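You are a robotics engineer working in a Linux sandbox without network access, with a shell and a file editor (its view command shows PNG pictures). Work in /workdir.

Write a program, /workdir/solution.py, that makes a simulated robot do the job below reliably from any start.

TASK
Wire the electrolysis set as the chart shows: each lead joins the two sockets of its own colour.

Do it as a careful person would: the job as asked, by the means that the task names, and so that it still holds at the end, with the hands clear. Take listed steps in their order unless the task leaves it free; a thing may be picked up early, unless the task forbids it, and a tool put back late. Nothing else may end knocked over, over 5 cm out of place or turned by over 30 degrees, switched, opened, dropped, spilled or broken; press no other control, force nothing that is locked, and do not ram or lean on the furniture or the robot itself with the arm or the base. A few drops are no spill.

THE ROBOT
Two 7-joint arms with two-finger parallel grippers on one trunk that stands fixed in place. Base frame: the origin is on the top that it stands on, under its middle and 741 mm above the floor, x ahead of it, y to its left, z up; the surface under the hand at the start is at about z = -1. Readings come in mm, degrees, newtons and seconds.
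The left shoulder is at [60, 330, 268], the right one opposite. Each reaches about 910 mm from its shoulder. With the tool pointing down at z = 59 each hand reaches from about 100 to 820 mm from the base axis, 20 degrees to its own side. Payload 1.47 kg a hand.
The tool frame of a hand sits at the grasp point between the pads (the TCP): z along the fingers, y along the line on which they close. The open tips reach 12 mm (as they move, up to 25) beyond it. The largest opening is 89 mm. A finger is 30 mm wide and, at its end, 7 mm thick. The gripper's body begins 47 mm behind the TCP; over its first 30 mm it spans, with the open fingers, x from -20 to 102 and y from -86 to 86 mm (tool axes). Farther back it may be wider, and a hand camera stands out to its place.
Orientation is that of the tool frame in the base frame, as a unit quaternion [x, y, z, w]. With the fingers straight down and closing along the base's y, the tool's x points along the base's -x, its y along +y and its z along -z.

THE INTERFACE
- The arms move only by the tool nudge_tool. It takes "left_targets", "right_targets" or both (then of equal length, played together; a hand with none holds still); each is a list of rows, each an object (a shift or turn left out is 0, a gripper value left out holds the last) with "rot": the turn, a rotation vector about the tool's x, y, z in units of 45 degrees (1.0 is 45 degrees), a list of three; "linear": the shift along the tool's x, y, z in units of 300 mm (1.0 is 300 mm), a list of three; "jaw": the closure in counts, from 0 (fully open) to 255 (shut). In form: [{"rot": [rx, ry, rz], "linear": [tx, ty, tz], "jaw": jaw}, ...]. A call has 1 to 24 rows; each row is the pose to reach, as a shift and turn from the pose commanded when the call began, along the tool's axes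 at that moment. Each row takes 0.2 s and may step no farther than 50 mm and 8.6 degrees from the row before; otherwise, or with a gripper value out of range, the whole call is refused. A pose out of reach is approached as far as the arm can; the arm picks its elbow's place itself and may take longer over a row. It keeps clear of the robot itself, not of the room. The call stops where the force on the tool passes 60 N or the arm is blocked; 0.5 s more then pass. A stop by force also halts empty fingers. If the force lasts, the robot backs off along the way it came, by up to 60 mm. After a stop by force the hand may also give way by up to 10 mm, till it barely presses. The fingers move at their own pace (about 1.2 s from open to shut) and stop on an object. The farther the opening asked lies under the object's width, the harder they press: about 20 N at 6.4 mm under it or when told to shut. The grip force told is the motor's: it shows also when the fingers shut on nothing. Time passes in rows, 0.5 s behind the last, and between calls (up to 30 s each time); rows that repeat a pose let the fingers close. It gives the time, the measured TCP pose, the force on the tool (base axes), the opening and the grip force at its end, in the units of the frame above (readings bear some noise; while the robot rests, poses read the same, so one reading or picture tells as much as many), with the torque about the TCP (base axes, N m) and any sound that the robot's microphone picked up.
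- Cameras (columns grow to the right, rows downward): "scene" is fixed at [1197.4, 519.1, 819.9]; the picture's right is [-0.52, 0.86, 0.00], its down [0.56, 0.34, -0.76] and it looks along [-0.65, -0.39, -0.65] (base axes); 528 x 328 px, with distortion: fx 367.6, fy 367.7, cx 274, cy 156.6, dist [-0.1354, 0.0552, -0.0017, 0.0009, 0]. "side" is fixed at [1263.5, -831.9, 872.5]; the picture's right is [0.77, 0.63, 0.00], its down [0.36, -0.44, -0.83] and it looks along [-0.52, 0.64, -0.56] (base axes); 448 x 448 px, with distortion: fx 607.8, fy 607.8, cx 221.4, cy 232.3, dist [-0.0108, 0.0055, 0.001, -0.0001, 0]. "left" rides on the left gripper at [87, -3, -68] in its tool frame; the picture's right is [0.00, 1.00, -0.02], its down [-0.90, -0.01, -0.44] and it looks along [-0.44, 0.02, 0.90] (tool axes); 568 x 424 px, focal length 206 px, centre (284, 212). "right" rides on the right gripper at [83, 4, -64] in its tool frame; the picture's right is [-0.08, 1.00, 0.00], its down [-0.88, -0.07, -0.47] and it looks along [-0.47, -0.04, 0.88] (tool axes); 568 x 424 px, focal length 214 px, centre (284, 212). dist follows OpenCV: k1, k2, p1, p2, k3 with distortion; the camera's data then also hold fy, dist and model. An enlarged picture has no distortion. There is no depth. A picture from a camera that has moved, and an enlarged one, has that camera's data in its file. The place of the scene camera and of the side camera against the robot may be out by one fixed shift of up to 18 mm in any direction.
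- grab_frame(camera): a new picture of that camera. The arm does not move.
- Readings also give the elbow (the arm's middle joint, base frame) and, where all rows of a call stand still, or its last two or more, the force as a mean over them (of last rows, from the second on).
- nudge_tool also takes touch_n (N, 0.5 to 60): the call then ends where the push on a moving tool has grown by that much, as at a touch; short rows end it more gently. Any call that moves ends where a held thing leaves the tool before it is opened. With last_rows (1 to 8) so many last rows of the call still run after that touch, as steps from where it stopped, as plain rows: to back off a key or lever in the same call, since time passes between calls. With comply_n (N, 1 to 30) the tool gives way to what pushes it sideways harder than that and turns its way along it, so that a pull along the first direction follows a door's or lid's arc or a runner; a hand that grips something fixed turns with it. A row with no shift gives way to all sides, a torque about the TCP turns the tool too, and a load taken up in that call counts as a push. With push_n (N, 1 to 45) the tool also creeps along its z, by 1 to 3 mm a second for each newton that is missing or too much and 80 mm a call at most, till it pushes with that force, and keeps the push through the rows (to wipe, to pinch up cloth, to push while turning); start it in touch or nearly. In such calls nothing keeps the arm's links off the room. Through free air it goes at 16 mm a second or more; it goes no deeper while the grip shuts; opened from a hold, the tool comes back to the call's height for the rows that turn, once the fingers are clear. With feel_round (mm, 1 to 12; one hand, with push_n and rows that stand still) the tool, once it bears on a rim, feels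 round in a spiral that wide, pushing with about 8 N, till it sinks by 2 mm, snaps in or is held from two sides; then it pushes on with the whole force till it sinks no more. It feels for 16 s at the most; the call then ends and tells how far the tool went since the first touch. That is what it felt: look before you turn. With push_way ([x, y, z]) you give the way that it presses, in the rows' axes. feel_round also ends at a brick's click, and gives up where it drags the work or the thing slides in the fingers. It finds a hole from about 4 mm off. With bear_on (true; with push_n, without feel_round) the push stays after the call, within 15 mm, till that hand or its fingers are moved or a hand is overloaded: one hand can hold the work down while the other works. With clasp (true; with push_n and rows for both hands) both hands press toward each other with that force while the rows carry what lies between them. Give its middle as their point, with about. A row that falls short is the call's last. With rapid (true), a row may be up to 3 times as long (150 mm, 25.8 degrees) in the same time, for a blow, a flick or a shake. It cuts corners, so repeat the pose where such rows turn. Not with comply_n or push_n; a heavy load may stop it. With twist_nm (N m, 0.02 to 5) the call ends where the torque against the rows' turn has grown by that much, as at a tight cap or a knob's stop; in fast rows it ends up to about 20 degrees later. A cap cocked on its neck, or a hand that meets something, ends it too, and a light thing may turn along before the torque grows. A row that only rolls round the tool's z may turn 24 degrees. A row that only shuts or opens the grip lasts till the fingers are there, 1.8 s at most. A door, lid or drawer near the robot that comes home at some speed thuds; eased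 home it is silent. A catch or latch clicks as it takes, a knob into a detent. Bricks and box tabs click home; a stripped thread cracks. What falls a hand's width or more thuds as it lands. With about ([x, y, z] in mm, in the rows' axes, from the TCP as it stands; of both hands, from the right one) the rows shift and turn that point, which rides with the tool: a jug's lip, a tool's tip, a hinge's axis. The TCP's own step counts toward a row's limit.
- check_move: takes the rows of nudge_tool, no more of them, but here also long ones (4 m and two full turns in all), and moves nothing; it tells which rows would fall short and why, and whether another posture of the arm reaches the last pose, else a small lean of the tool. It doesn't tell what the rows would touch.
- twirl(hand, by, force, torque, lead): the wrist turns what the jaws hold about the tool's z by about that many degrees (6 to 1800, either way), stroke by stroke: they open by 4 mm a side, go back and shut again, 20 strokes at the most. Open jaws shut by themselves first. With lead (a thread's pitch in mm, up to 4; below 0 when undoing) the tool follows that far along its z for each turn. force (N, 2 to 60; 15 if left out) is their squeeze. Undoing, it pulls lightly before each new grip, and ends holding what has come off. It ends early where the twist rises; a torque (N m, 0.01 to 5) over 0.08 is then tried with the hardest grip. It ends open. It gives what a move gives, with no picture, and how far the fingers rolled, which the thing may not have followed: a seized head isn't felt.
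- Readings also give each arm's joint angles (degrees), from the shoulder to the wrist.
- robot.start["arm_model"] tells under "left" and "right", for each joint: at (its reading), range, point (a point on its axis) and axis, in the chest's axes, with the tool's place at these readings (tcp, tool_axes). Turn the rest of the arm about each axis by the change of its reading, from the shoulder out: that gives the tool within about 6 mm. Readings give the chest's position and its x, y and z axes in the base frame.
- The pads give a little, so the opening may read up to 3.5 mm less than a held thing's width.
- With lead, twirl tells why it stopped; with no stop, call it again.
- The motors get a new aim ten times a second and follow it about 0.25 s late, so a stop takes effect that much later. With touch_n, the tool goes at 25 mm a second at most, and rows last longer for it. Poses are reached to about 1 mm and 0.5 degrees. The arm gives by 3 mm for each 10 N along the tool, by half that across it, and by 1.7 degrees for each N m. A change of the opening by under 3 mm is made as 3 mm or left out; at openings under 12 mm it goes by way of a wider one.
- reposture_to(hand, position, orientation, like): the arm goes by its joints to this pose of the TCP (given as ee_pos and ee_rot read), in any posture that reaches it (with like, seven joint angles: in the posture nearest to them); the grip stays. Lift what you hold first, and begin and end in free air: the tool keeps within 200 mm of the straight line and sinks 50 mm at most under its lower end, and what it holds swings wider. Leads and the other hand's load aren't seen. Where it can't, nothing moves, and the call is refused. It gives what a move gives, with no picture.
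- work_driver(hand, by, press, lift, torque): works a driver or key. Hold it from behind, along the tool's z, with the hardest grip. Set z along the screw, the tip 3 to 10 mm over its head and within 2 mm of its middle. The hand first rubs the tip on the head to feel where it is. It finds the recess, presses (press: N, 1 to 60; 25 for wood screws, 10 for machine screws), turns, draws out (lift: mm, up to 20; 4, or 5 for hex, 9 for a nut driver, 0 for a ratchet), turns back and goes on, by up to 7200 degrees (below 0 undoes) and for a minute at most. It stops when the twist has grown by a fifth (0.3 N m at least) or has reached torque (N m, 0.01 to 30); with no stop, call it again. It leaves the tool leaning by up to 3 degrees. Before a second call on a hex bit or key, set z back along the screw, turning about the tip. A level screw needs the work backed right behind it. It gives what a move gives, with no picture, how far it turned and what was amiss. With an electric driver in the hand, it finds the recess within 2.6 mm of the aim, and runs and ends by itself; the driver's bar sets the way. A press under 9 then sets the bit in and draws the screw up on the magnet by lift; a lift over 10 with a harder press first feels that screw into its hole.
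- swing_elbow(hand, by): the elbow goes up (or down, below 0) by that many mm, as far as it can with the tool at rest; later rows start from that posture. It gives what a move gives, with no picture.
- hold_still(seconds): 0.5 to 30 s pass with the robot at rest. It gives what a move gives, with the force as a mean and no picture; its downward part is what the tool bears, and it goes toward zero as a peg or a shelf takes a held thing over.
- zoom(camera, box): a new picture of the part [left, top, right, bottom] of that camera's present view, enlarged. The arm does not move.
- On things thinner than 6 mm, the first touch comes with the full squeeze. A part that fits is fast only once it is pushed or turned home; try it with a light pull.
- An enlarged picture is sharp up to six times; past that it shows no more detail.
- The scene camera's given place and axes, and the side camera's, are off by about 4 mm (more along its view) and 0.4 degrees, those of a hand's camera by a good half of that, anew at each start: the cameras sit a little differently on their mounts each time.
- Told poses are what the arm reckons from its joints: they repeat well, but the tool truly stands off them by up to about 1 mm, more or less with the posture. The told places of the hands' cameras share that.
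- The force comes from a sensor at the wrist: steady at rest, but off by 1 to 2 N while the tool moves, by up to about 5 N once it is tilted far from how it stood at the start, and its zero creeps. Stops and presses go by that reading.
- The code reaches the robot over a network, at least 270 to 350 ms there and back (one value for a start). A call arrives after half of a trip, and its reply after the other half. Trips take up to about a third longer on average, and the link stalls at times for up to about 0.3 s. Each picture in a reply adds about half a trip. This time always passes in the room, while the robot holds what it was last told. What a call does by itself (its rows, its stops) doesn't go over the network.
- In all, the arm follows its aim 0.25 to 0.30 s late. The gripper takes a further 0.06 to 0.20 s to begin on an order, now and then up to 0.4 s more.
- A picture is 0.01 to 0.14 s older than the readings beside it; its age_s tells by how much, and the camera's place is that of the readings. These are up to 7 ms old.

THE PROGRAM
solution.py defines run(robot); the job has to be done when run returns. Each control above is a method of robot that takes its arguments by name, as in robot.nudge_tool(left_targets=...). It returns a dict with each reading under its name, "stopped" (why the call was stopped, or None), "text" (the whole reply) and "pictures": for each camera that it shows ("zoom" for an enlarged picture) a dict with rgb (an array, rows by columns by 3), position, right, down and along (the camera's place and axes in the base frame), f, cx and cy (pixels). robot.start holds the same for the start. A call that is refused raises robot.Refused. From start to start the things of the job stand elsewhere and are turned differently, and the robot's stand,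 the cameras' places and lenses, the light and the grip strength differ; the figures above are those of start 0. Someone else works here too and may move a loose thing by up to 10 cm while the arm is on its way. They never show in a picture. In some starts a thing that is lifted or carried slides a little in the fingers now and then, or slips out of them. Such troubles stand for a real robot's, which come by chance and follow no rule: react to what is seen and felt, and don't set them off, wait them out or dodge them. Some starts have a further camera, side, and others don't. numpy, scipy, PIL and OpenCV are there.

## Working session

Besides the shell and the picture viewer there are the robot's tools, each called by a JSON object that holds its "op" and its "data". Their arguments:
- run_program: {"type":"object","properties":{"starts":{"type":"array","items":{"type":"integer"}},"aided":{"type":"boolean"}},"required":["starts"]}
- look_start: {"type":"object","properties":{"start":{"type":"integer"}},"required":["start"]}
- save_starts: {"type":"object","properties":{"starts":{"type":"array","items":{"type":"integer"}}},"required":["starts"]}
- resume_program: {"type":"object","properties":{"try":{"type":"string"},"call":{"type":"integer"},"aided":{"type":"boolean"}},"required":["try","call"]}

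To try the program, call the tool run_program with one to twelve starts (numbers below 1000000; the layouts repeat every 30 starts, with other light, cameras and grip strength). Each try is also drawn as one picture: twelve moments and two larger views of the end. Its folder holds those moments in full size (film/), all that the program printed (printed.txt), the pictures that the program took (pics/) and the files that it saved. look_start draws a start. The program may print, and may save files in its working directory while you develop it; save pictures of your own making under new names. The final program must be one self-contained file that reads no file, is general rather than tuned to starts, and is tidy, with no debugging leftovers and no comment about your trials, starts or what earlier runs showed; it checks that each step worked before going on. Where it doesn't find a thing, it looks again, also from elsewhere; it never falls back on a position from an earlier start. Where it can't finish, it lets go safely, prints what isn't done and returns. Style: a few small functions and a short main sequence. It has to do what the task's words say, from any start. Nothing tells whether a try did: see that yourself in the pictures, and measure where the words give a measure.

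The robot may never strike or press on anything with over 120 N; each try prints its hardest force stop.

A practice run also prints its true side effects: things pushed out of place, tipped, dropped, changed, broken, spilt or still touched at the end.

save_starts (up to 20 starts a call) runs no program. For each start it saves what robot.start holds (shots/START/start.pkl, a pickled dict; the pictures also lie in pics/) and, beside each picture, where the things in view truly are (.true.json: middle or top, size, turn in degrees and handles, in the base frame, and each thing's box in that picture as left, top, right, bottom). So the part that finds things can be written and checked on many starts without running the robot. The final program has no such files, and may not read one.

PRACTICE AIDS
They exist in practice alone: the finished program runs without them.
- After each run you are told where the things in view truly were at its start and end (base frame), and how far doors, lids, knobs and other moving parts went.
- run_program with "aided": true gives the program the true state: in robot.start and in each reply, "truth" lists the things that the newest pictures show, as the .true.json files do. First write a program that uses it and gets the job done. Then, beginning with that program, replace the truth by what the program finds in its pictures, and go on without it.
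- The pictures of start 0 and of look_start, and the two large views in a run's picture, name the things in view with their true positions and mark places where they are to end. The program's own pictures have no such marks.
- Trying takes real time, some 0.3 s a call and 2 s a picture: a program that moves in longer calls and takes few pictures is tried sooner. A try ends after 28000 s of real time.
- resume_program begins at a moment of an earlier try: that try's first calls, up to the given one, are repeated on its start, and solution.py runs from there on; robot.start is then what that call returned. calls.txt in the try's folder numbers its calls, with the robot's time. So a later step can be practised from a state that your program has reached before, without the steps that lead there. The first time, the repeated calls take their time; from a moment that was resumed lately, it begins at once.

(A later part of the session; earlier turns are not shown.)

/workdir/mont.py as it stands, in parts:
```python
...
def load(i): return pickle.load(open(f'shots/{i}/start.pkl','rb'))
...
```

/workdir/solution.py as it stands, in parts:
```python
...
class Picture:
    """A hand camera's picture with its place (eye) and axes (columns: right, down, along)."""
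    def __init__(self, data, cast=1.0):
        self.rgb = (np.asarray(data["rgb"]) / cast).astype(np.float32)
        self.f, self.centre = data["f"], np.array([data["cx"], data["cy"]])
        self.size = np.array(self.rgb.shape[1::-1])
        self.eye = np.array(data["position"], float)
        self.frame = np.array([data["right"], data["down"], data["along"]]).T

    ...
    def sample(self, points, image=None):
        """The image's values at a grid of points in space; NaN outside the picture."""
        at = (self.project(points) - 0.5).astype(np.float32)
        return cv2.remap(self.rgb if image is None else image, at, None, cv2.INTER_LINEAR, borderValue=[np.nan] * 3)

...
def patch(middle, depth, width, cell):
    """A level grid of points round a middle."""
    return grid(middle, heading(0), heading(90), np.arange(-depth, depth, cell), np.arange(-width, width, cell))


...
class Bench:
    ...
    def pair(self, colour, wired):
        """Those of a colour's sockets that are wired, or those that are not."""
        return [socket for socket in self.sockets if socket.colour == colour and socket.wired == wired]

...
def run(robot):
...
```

{"op": "run_program", "data": {"starts": [200,201,202,203,204,205,206,207,208,209,210,211]}}

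```text
start 200: the program ran to its end; ended at 855 s after 411 calls; force stops 0; side effects: none; picture: runs/048_start200/film.png
truly, at the start (base frame, mm): red lead middle [612.0, 150.0, -5.0]; red plug middle [672.0, 64.0, -3.0], turned -152.0 degrees; red plug middle [636.0, 46.0, -3.0], turned 22.0 degrees; yellow lead middle [564.0, -410.0, -5.0]; yellow plug middle [540.0, -514.0, -3.0], turned -35.0 degrees; yellow plug middle [486.0, -507.0, -3.0], turned -35.0 degrees; blue lead middle [634.0, -359.0, -6.0]; blue plug middle [621.0, -473.0, -3.0], turned 154.0 degrees; blue plug middle [557.0, -431.0, -3.0], turned -27.0 degrees; black lead middle [570.0, 148.0, -6.0]; black plug middle [548.0, 92.0, -3.0], turned 132.0 degrees; black plug middle [552.0, 20.0, -3.0], turned -24.0 degrees; battery block middle [442.0, -248.0, 31.0], turned 93.0 degrees; foot switch middle [448.0, -351.0, 32.0], turned 93.0 degrees; electrolysis unit middle [433.0, -89.0, 42.0], turned 93.0 degrees; electrolysis board middle [439.0, -88.0, -6.0], turned 93.0 degrees
truly, at the end (base frame, mm): red lead middle [559.0, 60.0, 12.0]; red plug middle [486.0, -65.0, 32.0], turned 93.0 degrees; red plug middle [476.0, 176.0, 32.0], turned 96.0 degrees; yellow lead middle [577.0, -223.0, 14.0]; yellow plug middle [496.0, -350.0, 33.0], turned -87.0 degrees; yellow plug middle [481.0, -111.0, 32.0], turned -89.0 degrees; blue lead middle [583.0, 40.0, 25.0]; blue plug middle [484.0, -19.0, 32.0], turned -87.0 degrees; blue plug middle [481.0, 74.0, 32.0], turned -88.0 degrees; black lead middle [592.0, -196.0, 9.0]; black plug middle [499.0, -246.0, 32.0], turned 94.0 degrees; black plug middle [492.0, -157.0, 32.0], turned -96.0 degrees; battery block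 middle [438.0, -249.0, 31.0], turned 93.0 degrees; foot switch middle [445.0, -352.0, 32.0], turned 93.0 degrees; needle dock middle [417.0, 173.0, 59.0], turned 93.0 degrees; hand electrode middle [423.0, 70.0, 37.0], turned 94.0 degrees
All four leads are plugged in.

start 201: the program ran to its end; ended at 959 s after 455 calls; force stops 0; side effects: none; picture: runs/048_start201/film.png
truly, at the start (base frame, mm): red lead middle [641.0, 119.0, 2.0]; red plug middle [705.0, 57.0, 5.0], turned -125.0 degrees; red plug middle [674.0, 4.0, 5.0], turned 24.0 degrees; yellow lead middle [670.0, -345.0, 1.0]; yellow plug middle [693.0, -453.0, 5.0], turned -8.0 degrees; yellow plug middle [644.0, -462.0, 5.0], turned -7.0 degrees; blue lead middle [578.0, -386.0, 2.0]; blue plug middle [591.0, -498.0, 5.0], turned -178.0 degrees; blue plug middle [569.0, -482.0, 5.0], turned 5.0 degrees; black lead middle [581.0, 237.0, 1.0]; black plug middle [594.0, 125.0, 5.0], turned -154.0 degrees; black plug middle [570.0, 146.0, 5.0], turned 13.0 degrees; hand electrode middle [452.0, 98.0, 46.0], turned 84.0 degrees; needle dock middle [463.0, 202.0, 69.0], turned 84.0 degrees; electrolysis unit middle [435.0, -63.0, 51.0], turned 84.0 degrees; wiring chart middle [231.0, -41.0, 126.0], turned 84.0 degrees
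truly, at the end (base frame, mm): red lead middle [581.0, 64.0, 19.0]; red plug middle [490.0, -46.0, 41.0], turned 100.0 degrees; red plug middle [517.0, 195.0, 41.0], turned -101.0 degrees; yellow lead middle [557.0, -220.0, 25.0]; yellow plug middle [454.0, -333.0, 41.0], turned 104.0 degrees; yellow plug middle [476.0, -93.0, 41.0], turned -99.0 degrees; blue lead middle [603.0, 44.0, 30.0]; blue plug middle [495.0, 1.0, 41.0], turned -96.0 degrees; blue plug middle [510.0, 91.0, 41.0], turned -97.0 degrees; black lead middle [575.0, -202.0, 18.0]; black plug middle [474.0, -235.0, 41.0], turned 110.0 degrees; black plug middle [481.0, -142.0, 41.0], turned -102.0 degrees; needle dock middle [457.0, 202.0, 69.0], turned 83.0 degrees; battery block middle [411.0, -225.0, 40.0], turned 81.0 degrees; foot switch middle [401.0, -328.0, 40.0], turned 85.0 degrees; hand electrode middle [450.0, 97.0, 46.0], turned 84.0 degrees
truly, parts that move: teal mailer left front ear turns from 90 (shut) to 0 (open) degrees: -0 at the start, -0 to -0 on the way, -0 at the end; teal mailer front wall turns from 90 (shut) to 0 (open) degrees: 0 at the start, 0 to 0 on the way, 0 at the end
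Setback: the black plug sat badly in the fingers
All four leads are plugged in.

start 202: the program ran to its end; ended at 873 s after 405 calls; force stops 0; side effects: none; picture: runs/048_start202/film.png
truly, at the start (base frame, mm): red lead middle [591.0, 375.0, -4.0]; red plug middle [656.0, 282.0, -1.0], turned -168.0 degrees; red plug middle [551.0, 261.0, -1.0], turned -3.0 degrees; yellow lead middle [690.0, -225.0, -5.0]; yellow plug middle [693.0, -356.0, -1.0], turned -20.0 degrees; yellow plug middle [630.0, -311.0, -1.0], turned -29.0 degrees; blue lead middle [562.0, -207.0, -4.0]; blue plug middle [557.0, -311.0, -1.0], turned 169.0 degrees; blue plug middle [539.0, -308.0, -1.0], turned -7.0 degrees; black lead middle [646.0, 247.0, -4.0]; black plug middle [643.0, 134.0, -1.0], turned -26.0 degrees; black plug middle [547.0, 184.0, -1.0], turned -52.0 degrees; battery block middle [412.0, -142.0, 34.0], turned 93.0 degrees; foot switch middle [417.0, -251.0, 34.0], turned 93.0 degrees; hand electrode middle [397.0, 193.0, 40.0], turned 93.0 degrees; needle dock middle [392.0, 302.0, 63.0], turned 93.0 degrees
truly, at the end (base frame, mm): red lead middle [532.0, 183.0, 13.0]; red plug middle [462.0, 52.0, 35.0], turned 97.0 degrees; red plug middle [451.0, 304.0, 35.0], turned -91.0 degrees; yellow lead middle [549.0, -116.0, 21.0]; yellow plug middle [468.0, -249.0, 36.0], turned 91.0 degrees; yellow plug middle [455.0, 4.0, 35.0], turned 93.0 degrees; blue lead middle [558.0, 145.0, 15.0]; blue plug middle [459.0, 99.0, 36.0], turned 93.0 degrees; blue plug middle [456.0, 195.0, 35.0], turned 116.0 degrees; black lead middle [568.0, -86.0, 12.0]; black plug middle [471.0, -142.0, 35.0], turned 103.0 degrees; black plug middle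 [467.0, -43.0, 35.0], turned -103.0 degrees; foot switch middle [415.0, -251.0, 35.0], turned 92.0 degrees; hand electrode middle [394.0, 193.0, 40.0], turned 92.0 degrees; needle dock middle [390.0, 302.0, 63.0], turned 92.0 degrees; battery block middle [408.0, -144.0, 34.0], turned 92.0 degrees
truly, parts that move: teal mailer left inner wall turns from 90 (shut) to 0 (open) degrees: 0 at the start, 0 to 0 on the way, 0 at the end; teal mailer front wall turns from 90 (shut) to 0 (open) degrees: 0 at the start, 0 to 0 on the way, 0 at the end; teal mailer left front ear turns from 90 (shut) to 0 (open) degrees: -0 at the start, -0 to -0 on the way, -0 at the end
All four leads are plugged in.

start 203: the program ran to its end; ended at 845 s after 405 calls; force stops 0; side effects: none; picture: runs/048_start203/film.png
truly, at the start (base frame, mm): red lead middle [565.0, 265.0, 2.0]; red plug middle [537.0, 160.0, 3.0], turned 154.0 degrees; red plug middle [502.0, 180.0, 3.0], turned -30.0 degrees; yellow lead middle [590.0, -227.0, 0.0]; yellow plug middle [643.0, -339.0, 3.0], turned -70.0 degrees; yellow plug middle [583.0, -337.0, 3.0], turned -158.0 degrees; blue lead middle [531.0, -210.0, 0.0]; blue plug middle [535.0, -313.0, 3.0], turned -179.0 degrees; blue plug middle [504.0, -314.0, 3.0], turned -10.0 degrees; black lead middle [646.0, 302.0, -1.0]; black plug middle [625.0, 187.0, 3.0], turned 176.0 degrees; black plug middle [593.0, 227.0, 3.0], turned 168.0 degrees; hand electrode middle [378.0, 226.0, 44.0], turned 87.0 degrees; needle dock middle [383.0, 330.0, 68.0], turned 87.0 degrees; electrolysis unit middle [370.0, 67.0, 49.0], turned 87.0 degrees; electrolysis board middle [376.0, 67.0, 0.0], turned 87.0 degrees
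truly, at the end (base frame, mm): red lead middle [517.0, 207.0, 19.0]; red plug middle [431.0, 89.0, 40.0], turned 91.0 degrees; red plug middle [441.0, 327.0, 40.0], turned -96.0 degrees; yellow lead middle [505.0, -80.0, 23.0]; yellow plug middle [408.0, -198.0, 40.0], turned -177.0 degrees; yellow plug middle [420.0, 41.0, 40.0], turned -111.0 degrees; blue lead middle [533.0, 185.0, 29.0]; blue plug middle [431.0, 137.0, 40.0], turned 87.0 degrees; blue plug middle [438.0, 224.0, 40.0], turned -93.0 degrees; black lead middle [525.0, -59.0, 15.0]; black plug middle [424.0, -96.0, 39.0], turned 108.0 degrees; black plug middle [429.0, -7.0, 39.0], turned 94.0 degrees; hand electrode middle [375.0, 226.0, 44.0], turned 88.0 degrees; needle dock middle [380.0, 330.0, 68.0], turned 88.0 degrees; foot switch middle [355.0, -196.0, 39.0], turned 87.0 degrees; electrolysis unit middle [368.0, 67.0, 49.0], turned 88.0 degrees
All four leads are plugged in.

start 204: the program ran to its end; ended at 973 s after 474 calls; force stops 0; side effects: none; picture: runs/048_start204/film.png
truly, at the start (base frame, mm): red lead middle [612.0, 216.0, 1.0]; red plug middle [575.0, 115.0, 4.0], turned 147.0 degrees; red plug middle [559.0, 133.0, 4.0], turned -19.0 degrees; yellow lead middle [707.0, -245.0, 0.0]; yellow plug middle [720.0, -352.0, 4.0], turned -180.0 degrees; yellow plug middle [678.0, -359.0, 4.0], turned 166.0 degrees; blue lead middle [522.0, -294.0, 1.0]; blue plug middle [577.0, -386.0, 4.0], turned -155.0 degrees; blue plug middle [519.0, -404.0, 4.0], turned 16.0 degrees; black lead middle [567.0, 314.0, 0.0]; black plug middle [565.0, 210.0, 4.0], turned -146.0 degrees; black plug middle [526.0, 218.0, 4.0], turned -54.0 degrees; hand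 electrode middle [396.0, 174.0, 44.0], turned 92.0 degrees; electrolysis unit middle [401.0, 16.0, 49.0], turned 92.0 degrees; battery block middle [406.0, -142.0, 38.0], turned 92.0 degrees; wiring chart middle [218.0, -2.0, 124.0], turned 90.0 degrees
truly, at the end (base frame, mm): red lead middle [532.0, 165.0, 18.0]; red plug middle [453.0, 43.0, 39.0], turned 97.0 degrees; red plug middle [450.0, 278.0, 39.0], turned -91.0 degrees; yellow lead middle [543.0, -119.0, 24.0]; yellow plug middle [456.0, -243.0, 39.0], turned 93.0 degrees; yellow plug middle [448.0, -4.0, 39.0], turned 94.0 degrees; blue lead middle [539.0, 131.0, 21.0]; blue plug middle [451.0, 89.0, 39.0], turned 92.0 degrees; blue plug middle [452.0, 176.0, 39.0], turned 91.0 degrees; black lead middle [559.0, -94.0, 16.0]; black plug middle [463.0, -143.0, 39.0], turned 110.0 degrees; black plug middle [459.0, -50.0, 39.0], turned -140.0 degrees; foot switch middle [405.0, -245.0, 38.0], turned 92.0 degrees; hand electrode middle [393.0, 175.0, 44.0], turned 92.0 degrees; needle dock middle [390.0, 277.0, 67.0], turned 92.0 degrees; battery block middle [401.0, -143.0, 38.0], turned 89.0 degrees
Setback: the blue plug sat badly in the fingers
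All four leads are plugged in.

start 205: the program ran to its end; ended at 1072 s after 512 calls; force stops 0; side effects: none; picture: runs/048_start205/film.png
truly, at the start (base frame, mm): red lead middle [482.0, 264.0, -4.0]; red plug middle [561.0, 193.0, -1.0], turned -136.0 degrees; red plug middle [530.0, 167.0, -1.0], turned 39.0 degrees; yellow lead middle [601.0, -238.0, -2.0]; yellow plug middle [661.0, -343.0, -1.0], turned -127.0 degrees; yellow plug middle [666.0, -307.0, -1.0], turned 101.0 degrees; blue lead middle [558.0, -232.0, -4.0]; blue plug middle [584.0, -315.0, -1.0], turned 159.0 degrees; blue plug middle [542.0, -349.0, -1.0], turned -13.0 degrees; black lead middle [486.0, 338.0, -4.0]; black plug middle [513.0, 237.0, -1.0], turned 11.0 degrees; black plug middle [473.0, 233.0, 3.0], turned -96.0 degrees; foot switch middle [392.0, -200.0, 34.0], turned 95.0 degrees; battery block middle [382.0, -94.0, 33.0], turned 95.0 degrees; electrolysis unit middle [366.0, 70.0, 44.0], turned 95.0 degrees; hand electrode middle [351.0, 234.0, 39.0], turned 95.0 degrees
truly, at the end (base frame, mm): red lead middle [482.0, 231.0, 12.0]; red plug middle [417.0, 99.0, 35.0], turned 98.0 degrees; red plug middle [398.0, 347.0, 35.0], turned 96.0 degrees; yellow lead middle [515.0, -61.0, 22.0]; yellow plug middle [441.0, -196.0, 35.0], turned 99.0 degrees; yellow plug middle [413.0, 52.0, 35.0], turned -85.0 degrees; blue lead middle [507.0, 207.0, 13.0]; blue plug middle [412.0, 145.0, 35.0], turned 97.0 degrees; blue plug middle [405.0, 240.0, 35.0], turned -88.0 degrees; black lead middle [532.0, -34.0, 14.0]; black plug middle [440.0, -90.0, 35.0], turned -85.0 degrees; black plug middle [428.0, 6.0, 35.0], turned -88.0 degrees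; foot switch middle [390.0, -201.0, 34.0], turned 95.0 degrees; hand electrode middle [346.0, 234.0, 39.0], turned 96.0 degrees; electrolysis unit middle [359.0, 70.0, 44.0], turned 96.0 degrees; needle dock middle [339.0, 341.0, 62.0], turned 96.0 degrees
truly, parts that move: teal mailer left front ear turns from 90 (shut) to 0 (open) degrees: -0 at the start, -0 to -0 on the way, -0 at the end
Setback: the black plug could not be gripped
Setback: there was no room for the fingers round a plug
Setback: a lead caught on something or slipped out of the fingers
All four leads are plugged in.

start 206: the simulator could not run this start; take another

start 207: the program ran to its end; ended at 1453 s after 733 calls; force stops 0; side effects: none; picture: runs/048_start207/film.png
truly, at the start (base frame, mm): red lead middle [621.0, 362.0, 3.0]; red plug middle [689.0, 278.0, 5.0], turned -161.0 degrees; red plug middle [650.0, 263.0, 5.0], turned 23.0 degrees; yellow lead middle [623.0, -244.0, 2.0]; yellow plug middle [660.0, -362.0, 5.0], turned -16.0 degrees; yellow plug middle [603.0, -349.0, 5.0], turned -3.0 degrees; blue lead middle [502.0, -208.0, 3.0]; blue plug middle [560.0, -292.0, 5.0], turned -126.0 degrees; blue plug middle [525.0, -312.0, 5.0], turned 25.0 degrees; black lead middle [655.0, 304.0, 3.0]; black plug middle [645.0, 205.0, 8.0], turned 130.0 degrees; black plug middle [612.0, 217.0, 5.0], turned -177.0 degrees; hand electrode middle [441.0, 224.0, 44.0], turned 83.0 degrees; needle dock middle [454.0, 329.0, 66.0], turned 83.0 degrees; electrolysis unit middle [421.0, 61.0, 49.0], turned 83.0 degrees; battery block middle [400.0, -101.0, 39.0], turned 83.0 degrees
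truly, at the end (base frame, mm): red lead middle [590.0, 72.0, 14.0]; red plug middle [573.0, 186.0, 32.0], turned 36.0 degrees; red plug middle [571.0, 62.0, 5.0], turned -95.0 degrees; yellow lead middle [536.0, -99.0, 21.0]; yellow plug middle [435.0, -213.0, 40.0], turned 84.0 degrees; yellow plug middle [465.0, 33.0, 40.0], turned -99.0 degrees; blue lead middle [586.0, 125.0, 25.0]; blue plug middle [485.0, 121.0, 40.0], turned -102.0 degrees; blue plug middle [508.0, 158.0, 10.0], turned 147.0 degrees; black lead middle [552.0, -84.0, 14.0]; black plug middle [457.0, -109.0, 40.0], turned 89.0 degrees; black plug middle [470.0, -13.0, 40.0], turned 107.0 degrees; needle dock middle [547.0, 237.0, 63.0], turned 29.0 degrees; hand electrode middle [433.0, 228.0, 44.0], turned 84.0 degrees; foot switch middle [386.0, -207.0, 39.0], turned 82.0 degrees; battery block middle [398.0, -101.0, 39.0], turned 82.0 degrees
Setback: the red plug sat badly in the fingers
Setback: a lead caught on something or slipped out of the fingers
Setback: a lead caught on something or slipped out of the fingers
Setback: a lead caught on something or slipped out of the fingers
Setback: a lead caught on something or slipped out of the fingers
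Setback: a lead caught on something or slipped out of the fingers
Setback: the left hand did not get to its place
Setback: a red socket was not in its place
Setback: the red plug was not in its place
Setback: a lead caught on something or slipped out of the fingers
Setback: a lead caught on something or slipped out of the fingers
Setback: the left hand did not get to its place
Setback: the red plug could not be gripped
Setback: the red plug could not be gripped
Setback: the red cable could not be gripped
Setback: the left hand did not get to its place
Not plugged home at both ends: red, blue

start 208: the program ran to its end; ended at 1057 s after 524 calls; force stops 0; side effects: epil yellow lead a on the floor; epil yellow lead b on the floor; picture: runs/048_start208/film.png
truly, at the start (base frame, mm): red lead middle [632.0, 260.0, 0.0]; red plug middle [609.0, 155.0, 2.0], turned -22.0 degrees; red plug middle [572.0, 170.0, 2.0], turned -22.0 degrees; yellow lead middle [602.0, -211.0, 2.0]; yellow plug middle [691.0, -253.0, 2.0], turned -160.0 degrees; yellow plug middle [621.0, -351.0, 2.0], turned -175.0 degrees; blue lead middle [585.0, -247.0, 0.0]; blue plug middle [569.0, -361.0, 2.0], turned 12.0 degrees; blue plug middle [581.0, -325.0, 4.0], turned -175.0 degrees; black lead middle [663.0, 326.0, -1.0]; black plug middle [662.0, 205.0, 2.0], turned 167.0 degrees; black plug middle [559.0, 275.0, 2.0], turned 157.0 degrees; battery block middle [423.0, -111.0, 36.0], turned 91.0 degrees; hand electrode middle [418.0, 223.0, 42.0], turned 91.0 degrees; foot switch middle [424.0, -219.0, 37.0], turned 91.0 degrees; wiring chart middle [212.0, 9.0, 122.0], turned 81.0 degrees
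truly, at the end (base frame, mm): red lead middle [548.0, 210.0, 16.0]; red plug middle [474.0, 83.0, 38.0], turned -89.0 degrees; red plug middle [471.0, 333.0, 38.0], turned -92.0 degrees; yellow lead middle [825.0, -415.0, -741.0]; yellow plug middle [752.0, -320.0, -738.0], turned 3.0 degrees; yellow plug middle [907.0, -296.0, -738.0], turned 96.0 degrees; blue lead middle [575.0, 188.0, 19.0]; blue plug middle [476.0, 225.0, 38.0], turned 92.0 degrees; blue plug middle [474.0, 129.0, 38.0], turned 92.0 degrees; black lead middle [580.0, -56.0, 17.0]; black plug middle [483.0, -110.0, 37.0], turned -93.0 degrees; black plug middle [479.0, -11.0, 38.0], turned -98.0 degrees; hand electrode middle [416.0, 224.0, 42.0], turned 91.0 degrees; foot switch middle [423.0, -219.0, 37.0], turned 91.0 degrees; needle dock middle [412.0, 332.0, 65.0], turned 91.0 degrees; electrolysis unit middle [416.0, 57.0, 47.0], turned 92.0 degrees
Setback: the yellow cable could not be gripped
Setback: the yellow cable could not be gripped
Setback: the yellow lead was not found
Setback: the yellow cable could not be gripped
Setback: the yellow cable could not be gripped
Setback: the yellow lead was not found
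Setback: the yellow cable could not be gripped
Setback: the yellow cable could not be gripped
Setback: the yellow lead was not found
Setback: the yellow cable could not be gripped
Setback: the yellow cable could not be gripped
Setback: the yellow cable could not be gripped
Setback: the yellow lead was not found
Setback: the yellow cable could not be gripped
Setback: the yellow cable could not be gripped
Setback: the yellow lead was not found
Setback: the yellow cable could not be gripped
Setback: the yellow cable could not be gripped
Setback: the yellow lead was not found
Setback: the yellow cable could not be gripped
Not plugged home at both ends: yellow

start 209: the program ran to its end; ended at 968 s after 458 calls; force stops 0; side effects: none; picture: runs/048_start209/film.png
truly, at the start (base frame, mm): red lead middle [761.0, 267.0, -24.0]; red plug middle [685.0, 184.0, 2.0], turned 137.0 degrees; red plug middle [672.0, 243.0, 1.0], turned 125.0 degrees; yellow lead middle [658.0, -245.0, -3.0]; yellow plug middle [641.0, -348.0, 1.0], turned 144.0 degrees; yellow plug middle [565.0, -337.0, 1.0], turned 150.0 degrees; blue lead middle [515.0, -186.0, -2.0]; blue plug middle [561.0, -275.0, 1.0], turned -169.0 degrees; blue plug middle [520.0, -300.0, 1.0], turned 14.0 degrees; black lead middle [566.0, 391.0, -3.0]; black plug middle [585.0, 288.0, 1.0], turned -118.0 degrees; black plug middle [545.0, 288.0, 1.0], turned -57.0 degrees; hand electrode middle [402.0, 255.0, 41.0], turned 86.0 degrees; needle dock middle [409.0, 355.0, 64.0], turned 86.0 degrees; electrolysis unit middle [390.0, 100.0, 46.0], turned 86.0 degrees; battery block middle [379.0, -55.0, 36.0], turned 86.0 degrees
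truly, at the end (base frame, mm): red lead middle [507.0, 222.0, 22.0]; red plug middle [463.0, 351.0, 37.0], turned 86.0 degrees; red plug middle [444.0, 121.0, 37.0], turned -94.0 degrees; yellow lead middle [518.0, -46.0, 21.0]; yellow plug middle [418.0, -159.0, 37.0], turned 88.0 degrees; yellow plug middle [433.0, 75.0, 37.0], turned 87.0 degrees; blue lead middle [552.0, 207.0, 28.0]; blue plug middle [447.0, 168.0, 37.0], turned -93.0 degrees; blue plug middle [457.0, 251.0, 37.0], turned -96.0 degrees; black lead middle [538.0, -25.0, 14.0]; black plug middle [438.0, -62.0, 37.0], turned 95.0 degrees; black plug middle [441.0, 27.0, 37.0], turned -100.0 degrees; hand electrode middle [398.0, 256.0, 41.0], turned 85.0 degrees; needle dock middle [404.0, 356.0, 64.0], turned 85.0 degrees; electrolysis unit middle [383.0, 101.0, 46.0], turned 86.0 degrees; foot switch middle [366.0, -155.0, 36.0], turned 85.0 degrees
Setback: the red plug could not be gripped
All four leads are plugged in.

start 210: the program ran to its end; ended at 838 s after 415 calls; force stops 0; side effects: none; picture: runs/048_start210/film.png
truly, at the start (base frame, mm): red lead middle [619.0, 371.0, 4.0]; red plug middle [682.0, 286.0, 6.0], turned -153.0 degrees; red plug middle [645.0, 269.0, 6.0], turned 22.0 degrees; yellow lead middle [618.0, -232.0, 2.0]; yellow plug middle [657.0, -344.0, 6.0], turned -46.0 degrees; yellow plug middle [571.0, -344.0, 6.0], turned -131.0 degrees; blue lead middle [486.0, -237.0, 3.0]; blue plug middle [536.0, -315.0, 6.0], turned -177.0 degrees; blue plug middle [443.0, -363.0, 6.0], turned -14.0 degrees; black lead middle [579.0, 361.0, 2.0]; black plug middle [594.0, 257.0, 6.0], turned -52.0 degrees; black plug middle [554.0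, 260.0, 6.0], turned -54.0 degrees; battery block middle [390.0, -88.0, 40.0], turned 84.0 degrees; foot switch middle [380.0, -194.0, 40.0], turned 84.0 degrees; hand electrode middle [423.0, 239.0, 46.0], turned 84.0 degrees; needle dock middle [434.0, 345.0, 68.0], turned 84.0 degrees
truly, at the end (base frame, mm): red lead middle [553.0, 213.0, 20.0]; red plug middle [460.0, 98.0, 41.0], turned 90.0 degrees; red plug middle [490.0, 340.0, 41.0], turned -98.0 degrees; yellow lead middle [526.0, -80.0, 27.0]; yellow plug middle [430.0, -199.0, 42.0], turned 80.0 degrees; yellow plug middle [448.0, 52.0, 41.0], turned -96.0 degrees; blue lead middle [571.0, 182.0, 31.0]; blue plug middle [463.0, 144.0, 41.0], turned -95.0 degrees; blue plug middle [479.0, 234.0, 41.0], turned -97.0 degrees; black lead middle [548.0, -55.0, 18.0]; black plug middle [447.0, -96.0, 41.0], turned 92.0 degrees; black plug middle [454.0, 5.0, 41.0], turned -122.0 degrees; hand electrode middle [420.0, 240.0, 46.0], turned 84.0 degrees; needle dock middle [432.0, 347.0, 68.0], turned 84.0 degrees; foot switch middle [379.0, -193.0, 40.0], turned 84.0 degrees; electrolysis unit middle [399.0, 79.0, 51.0], turned 85.0 degrees
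All four leads are plugged in.

start 211: the program ran to its end; ended at 895 s after 414 calls; force stops 0; side effects: none; picture: runs/048_start211/film.png
truly, at the start (base frame, mm): red lead middle [627.0, 286.0, 4.0]; red plug middle [698.0, 193.0, 5.0], turned 24.0 degrees; red plug middle [604.0, 177.0, 5.0], turned 7.0 degrees; yellow lead middle [711.0, -253.0, 0.0]; yellow plug middle [673.0, -366.0, 5.0], turned -29.0 degrees; yellow plug middle [654.0, -342.0, 5.0], turned -17.0 degrees; blue lead middle [564.0, -286.0, 2.0]; blue plug middle [610.0, -382.0, 5.0], turned -162.0 degrees; blue plug middle [561.0, -392.0, 5.0], turned -11.0 degrees; black lead middle [603.0, 345.0, 1.0]; black plug middle [610.0, 241.0, 5.0], turned -18.0 degrees; black plug middle [571.0, 246.0, 5.0], turned -53.0 degrees; hand electrode middle [442.0, 177.0, 45.0], turned 90.0 degrees; needle dock middle [442.0, 286.0, 68.0], turned 90.0 degrees; wiring chart middle [222.0, 148.0, 124.0], turned 83.0 degrees; electrolysis unit middle [441.0, 10.0, 50.0], turned 90.0 degrees
truly, at the end (base frame, mm): red lead middle [575.0, 161.0, 20.0]; red plug middle [500.0, 34.0, 41.0], turned 94.0 degrees; red plug middle [500.0, 285.0, 41.0], turned -93.0 degrees; yellow lead middle [579.0, -138.0, 25.0]; yellow plug middle [491.0, -265.0, 41.0], turned -89.0 degrees; yellow plug middle [492.0, -13.0, 41.0], turned -92.0 degrees; blue lead middle [587.0, 122.0, 21.0]; blue plug middle [500.0, 80.0, 41.0], turned 88.0 degrees; blue plug middle [501.0, 177.0, 41.0], turned -87.0 degrees; black lead middle [584.0, -120.0, 23.0]; black plug middle [503.0, -157.0, 40.0], turned -73.0 degrees; black plug middle [502.0, -60.0, 41.0], turned 77.0 degrees; foot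 switch middle [440.0, -265.0, 40.0], turned 90.0 degrees; hand electrode middle [441.0, 177.0, 45.0], turned 90.0 degrees; needle dock middle [441.0, 286.0, 68.0], turned 90.0 degrees; battery block middle [440.0, -157.0, 40.0], turned 90.0 degrees
truly, parts that move: teal mailer front wall turns from 90 (shut) to 0 (open) degrees: 0 at the start, 0 to 0 on the way, 0 at the end
All four leads are plugged in.
```

View /workdir/runs/048_start207/film.png

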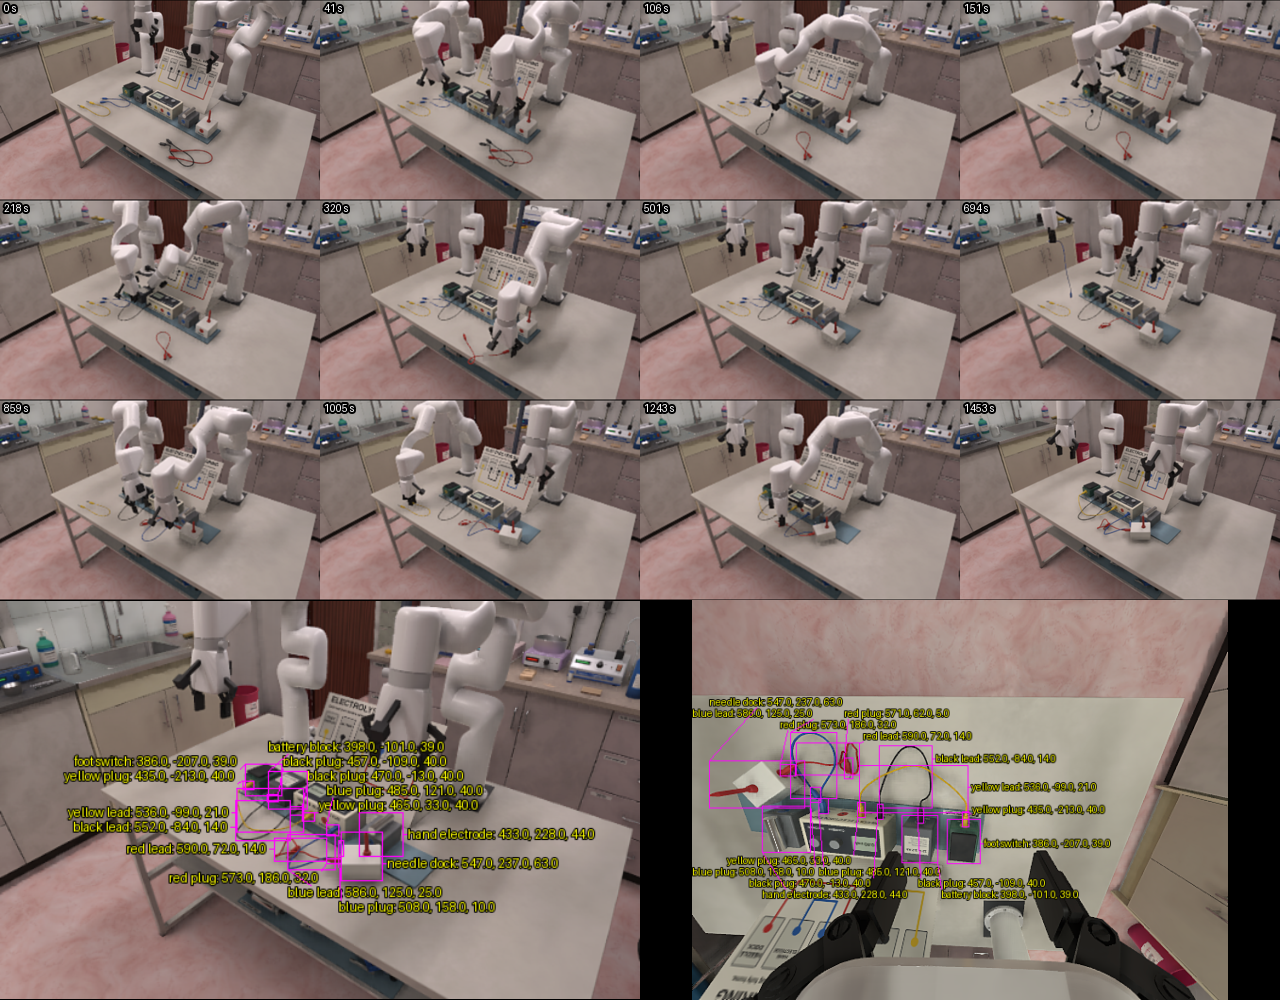

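View /workdir/runs/048_start208/film.png

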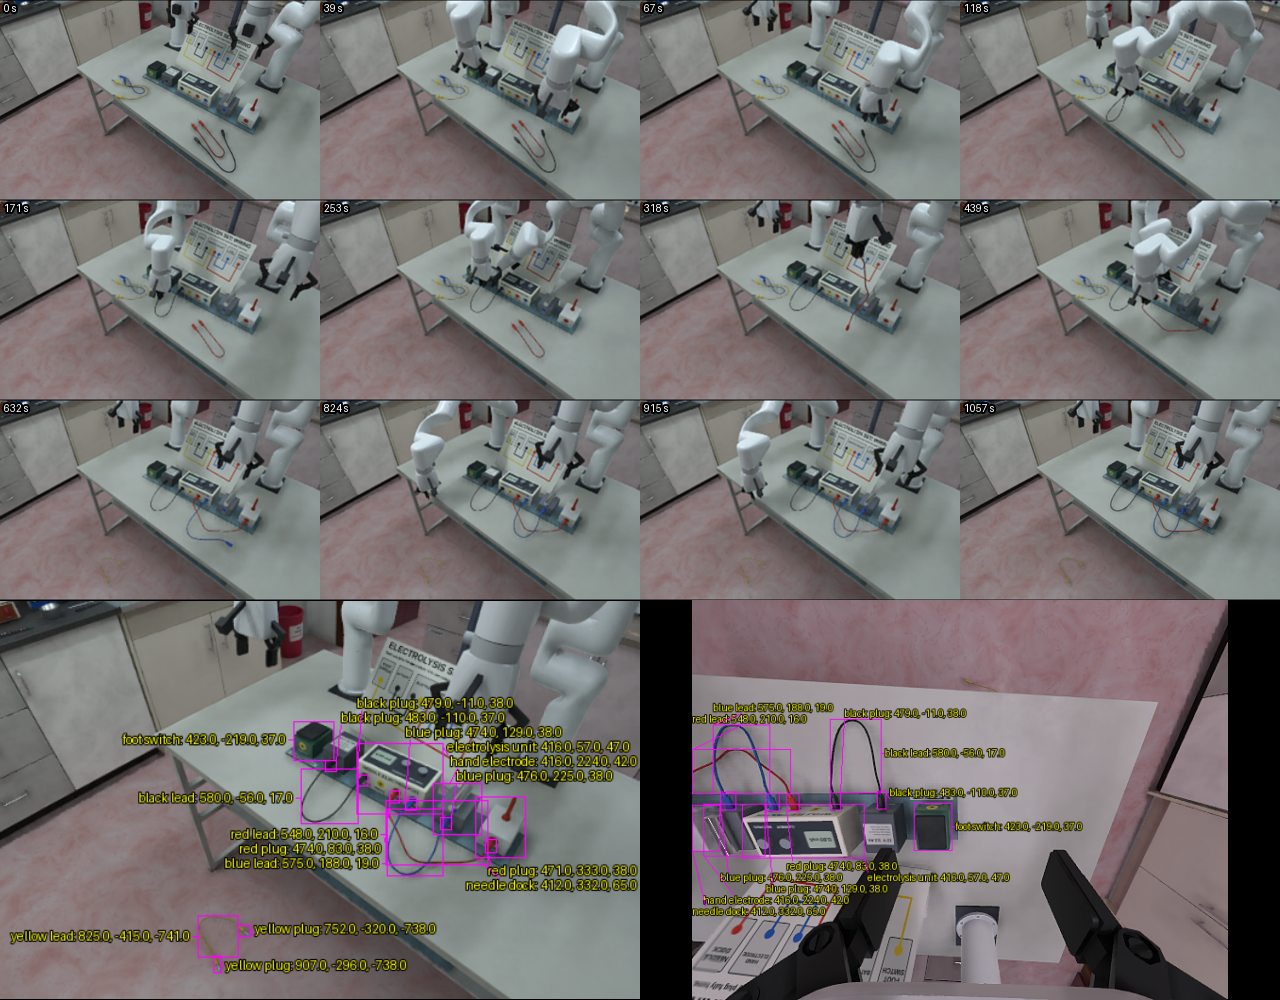

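```bash
cd /workdir; ls runs/048_start207 runs/048_start207/film; ls runs/048_start207/pics | wc -l; ls runs/048_start207/pics | head; head -5 runs/048_start207/calls.txt; cat mp.py
```

```text
runs/048_start207:
calls.txt
film
film.png
pics
printed.txt
solution.py

runs/048_start207/film:
00_0s.png
01_41s.png
02_106s.png
03_151s.png
04_218s.png
05_320s.png
06_501s.png
07_694s.png
08_859s.png
09_1005s.png
10_1243s.png
11_1453s.png
346
000_left.json
000_left.png
000_right.json
000_right.png
000_scene.json
000_scene.png
000_side.json
000_side.png
006_zoom.json
006_zoom.png
1 2.8 s nudge_tool
2 8.5 s nudge_tool
3 9.9 s nudge_tool
4 11.6 s reposture_to
5 11.9 s zoom
# mp.py COLS run:t,t,...[:y0,y1]  survey maps at the given times
from dev import *
import sys
ims=[]
for a in sys.argv[2:]:
    run,sel,*ys=a.split(':'); W=[d for d in views(run) if d['tag']=='survey']; ts=np.array([d['t'] for d in W[::2]])
    y0,y1=map(int,ys[0].split(',')) if ys else (-600,480)
    pts=patch(np.array([610,(y0+y1)/2,2]),200,(y1-y0)/2,1.25)
    for t in sel.split(','):
        k=np.abs(ts-int(t)).argmin()
        m=[V(d).sample(pts) for d in W[2*k:2*k+2]]; m=[x/np.nanmedian(x)*170 for x in m]
        im=u8(np.where(np.isnan(m[1])|(np.isfinite(m[0])&(pts[...,1:2]>-30)),*m))[...,::-1].copy()
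        cv2.putText(im,f"{run[9:]} t{ts[k]:.0f}",(5,310),0,1,(0,255,255),2); ims.append(im)
c=int(sys.argv[1])
while len(ims)%c: ims.append(0*ims[0])
im=np.vstack([np.hstack(ims[k:k+c]) for k in range(0,len(ims),c)]); f=min(1,1500/im.shape[1])
cv2.imwrite('v/g.jpg',cv2.resize(im,None,fx=f,fy=f,interpolation=cv2.INTER_AREA))
```

```bash
cd /workdir && cat runs/048_start207/pics/006_zoom.json | head -c 700; echo; cat > pm.py <<'E'
# pm.py COLS run[:t0,t1[:y0,y1]] ...  survey maps from the saved pictures of a tidy run
import sys, json, glob, re, cv2, numpy as np
import solution as S
ims=[]
for a in sys.argv[2:]:
    run,tt,*ys=a.split(':'); t0,t1=map(float,tt.split(','))
    y0,y1=map(int,ys[0].split(',')) if ys else (-600,480)
    T={int(l.split()[0]):float(l.split()[1]) for l in open(f'runs/{run}/calls.txt')}
    pts=S.patch(np.array([610,(y0+y1)/2,2]),200,(y1-y0)/2,1.25); pair=[]
    for f in sorted(glob.glob(f'runs/{run}/pics/*_zoom.json')):
        d=json.load(open(f)); n=int(re.search(r'(\d+)_zoom',f)[1]); t=d.get('time_s',T.get(n,0))
        if d['position'][2]<340 or not t0<=t<=t1: continue
        d['rgb']=cv2.imread(f[:-4]+'png')[...,::-1]
        pair.append(S.Picture(d).sample(pts))
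        if d['position'][1]<0 and len(pair)>=2:
            m=[x/np.nanmedian(x)*170 for x in pair[-2:]]; pair=[]
            im=np.clip(np.nan_to_num(np.where(np.isnan(m[1])|(np.isfinite(m[0])&(pts[...,1:2]>-30)),*m)),0,255).astype(np.uint8)[...,::-1].copy()
            cv2.putText(im,f"{run[9:]} t{t:.0f} #{n}",(5,310),0,.8,(0,255,255),2); ims.append(im)
c=int(sys.argv[1])
while len(ims)%c: ims.append(0*ims[0])
im=np.vstack([np.hstack(ims[k:k+c]) for k in range(0,len(ims),c)]); f=min(1,1500/im.shape[1])
cv2.imwrite('v/g.jpg',cv2.resize(im,None,fx=f,fy=f,interpolation=cv2.INTER_AREA))
E
python3 pm.py 3 048_start207:240,620:-50,520; sed -n 1,12p runs/048_start207/calls.txt; ls runs/048_start207/pics | sed -n 9,20p
```

```text
{"position": [608.4, 236.1, 384.9], "right": [0.0791, -0.9957, -0.047], "down": [-0.9349, -0.0905, 0.3431], "along": [-0.346, 0.0167, -0.9381], "f": 274.3, "cx": 258.7, "cy": 275.6, "age_s": 0.122}
1 2.8 s nudge_tool
2 8.5 s nudge_tool
3 9.9 s nudge_tool
4 11.6 s reposture_to
5 11.9 s zoom
6 12.4 s zoom
7 16.2 s nudge_tool
8 16.6 s zoom
9 19.3 s nudge_tool
10 21.1 s nudge_tool
11 23.8 s nudge_tool
12 25.1 s nudge_tool
006_zoom.json
006_zoom.png
007_zoom.json
007_zoom.png
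010_zoom.json
010_zoom.png
018_zoom.json
018_zoom.png
025_zoom.json
025_zoom.png
026_zoom.json
026_zoom.png
```

View /workdir/v/g.jpg

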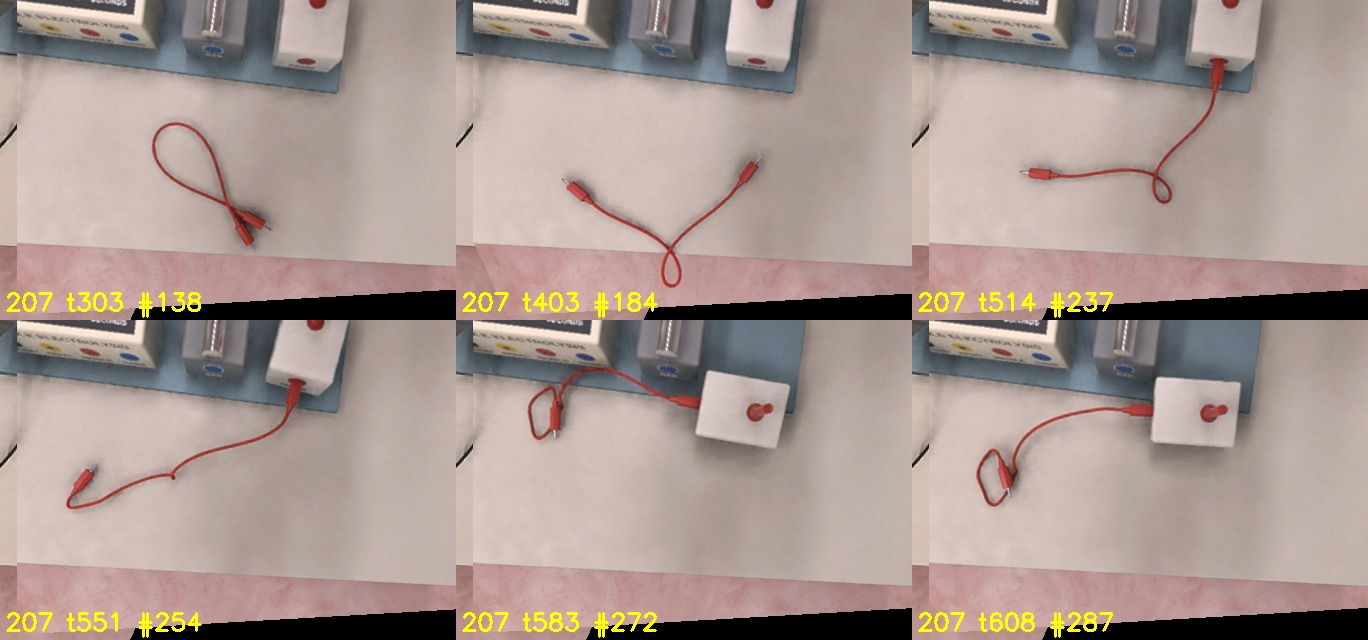

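```bash
cd /workdir && python3 pm.py 3 048_start208:0,720:-520,60; grep -c . runs/048_start208/calls.txt; sed -n 215,262p runs/048_start208/calls.txt | tr '\n' ';'; ls runs/048_start208/pics | grep png | sed -n 50,75p | tr '\n' ' '
```

```text
524
215 456.5 s nudge_tool;216 457.8 s nudge_tool;217 460.1 s nudge_tool;218 461.8 s nudge_tool;219 463.5 s nudge_tool;220 465.9 s nudge_tool;221 469.9 s nudge_tool;222 472.2 s reposture_to;223 472.6 s zoom;224 473.2 s zoom;225 477.1 s nudge_tool;226 477.6 s zoom;227 479.9 s nudge_tool;228 482.7 s nudge_tool;229 483.8 s nudge_tool;230 485.7 s nudge_tool;231 501.3 s nudge_tool;232 502.6 s nudge_tool;233 506.1 s nudge_tool;234 510.8 s nudge_tool;235 512.3 s nudge_tool;236 517.7 s nudge_tool;237 520.3 s nudge_tool;238 522.6 s nudge_tool;239 524.2 s nudge_tool;240 526.0 s nudge_tool;241 529.8 s nudge_tool;242 530.1 s zoom;243 530.6 s zoom;244 533.8 s nudge_tool;245 534.1 s zoom;246 535.9 s nudge_tool;247 536.4 s zoom;248 540.0 s nudge_tool;249 540.4 s zoom;250 542.7 s nudge_tool;251 545.7 s nudge_tool;252 546.8 s nudge_tool;253 548.1 s nudge_tool;254 550.1 s nudge_tool;255 565.8 s nudge_tool;256 570.5 s nudge_tool;257 576.2 s nudge_tool;258 577.9 s nudge_tool;259 582.6 s nudge_tool;260 583.0 s zoom;261 584.4 s nudge_tool;262 584.7 s zoom;236_zoom.png 243_zoom.png 262_zoom.png 263_zoom.png 265_zoom.png 283_zoom.png 284_zoom.png 286_zoom.png 288_zoom.png 290_zoom.png 302_zoom.png 304_zoom.png 306_zoom.png 313_zoom.png 332_zoom.png 333_zoom.png 335_zoom.png 337_zoom.png 339_zoom.png 348_zoom.png 350_zoom.png 352_zoom.png 358_zoom.png 378_zoom.png 379_zoom.png 381_zoom.png 
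```

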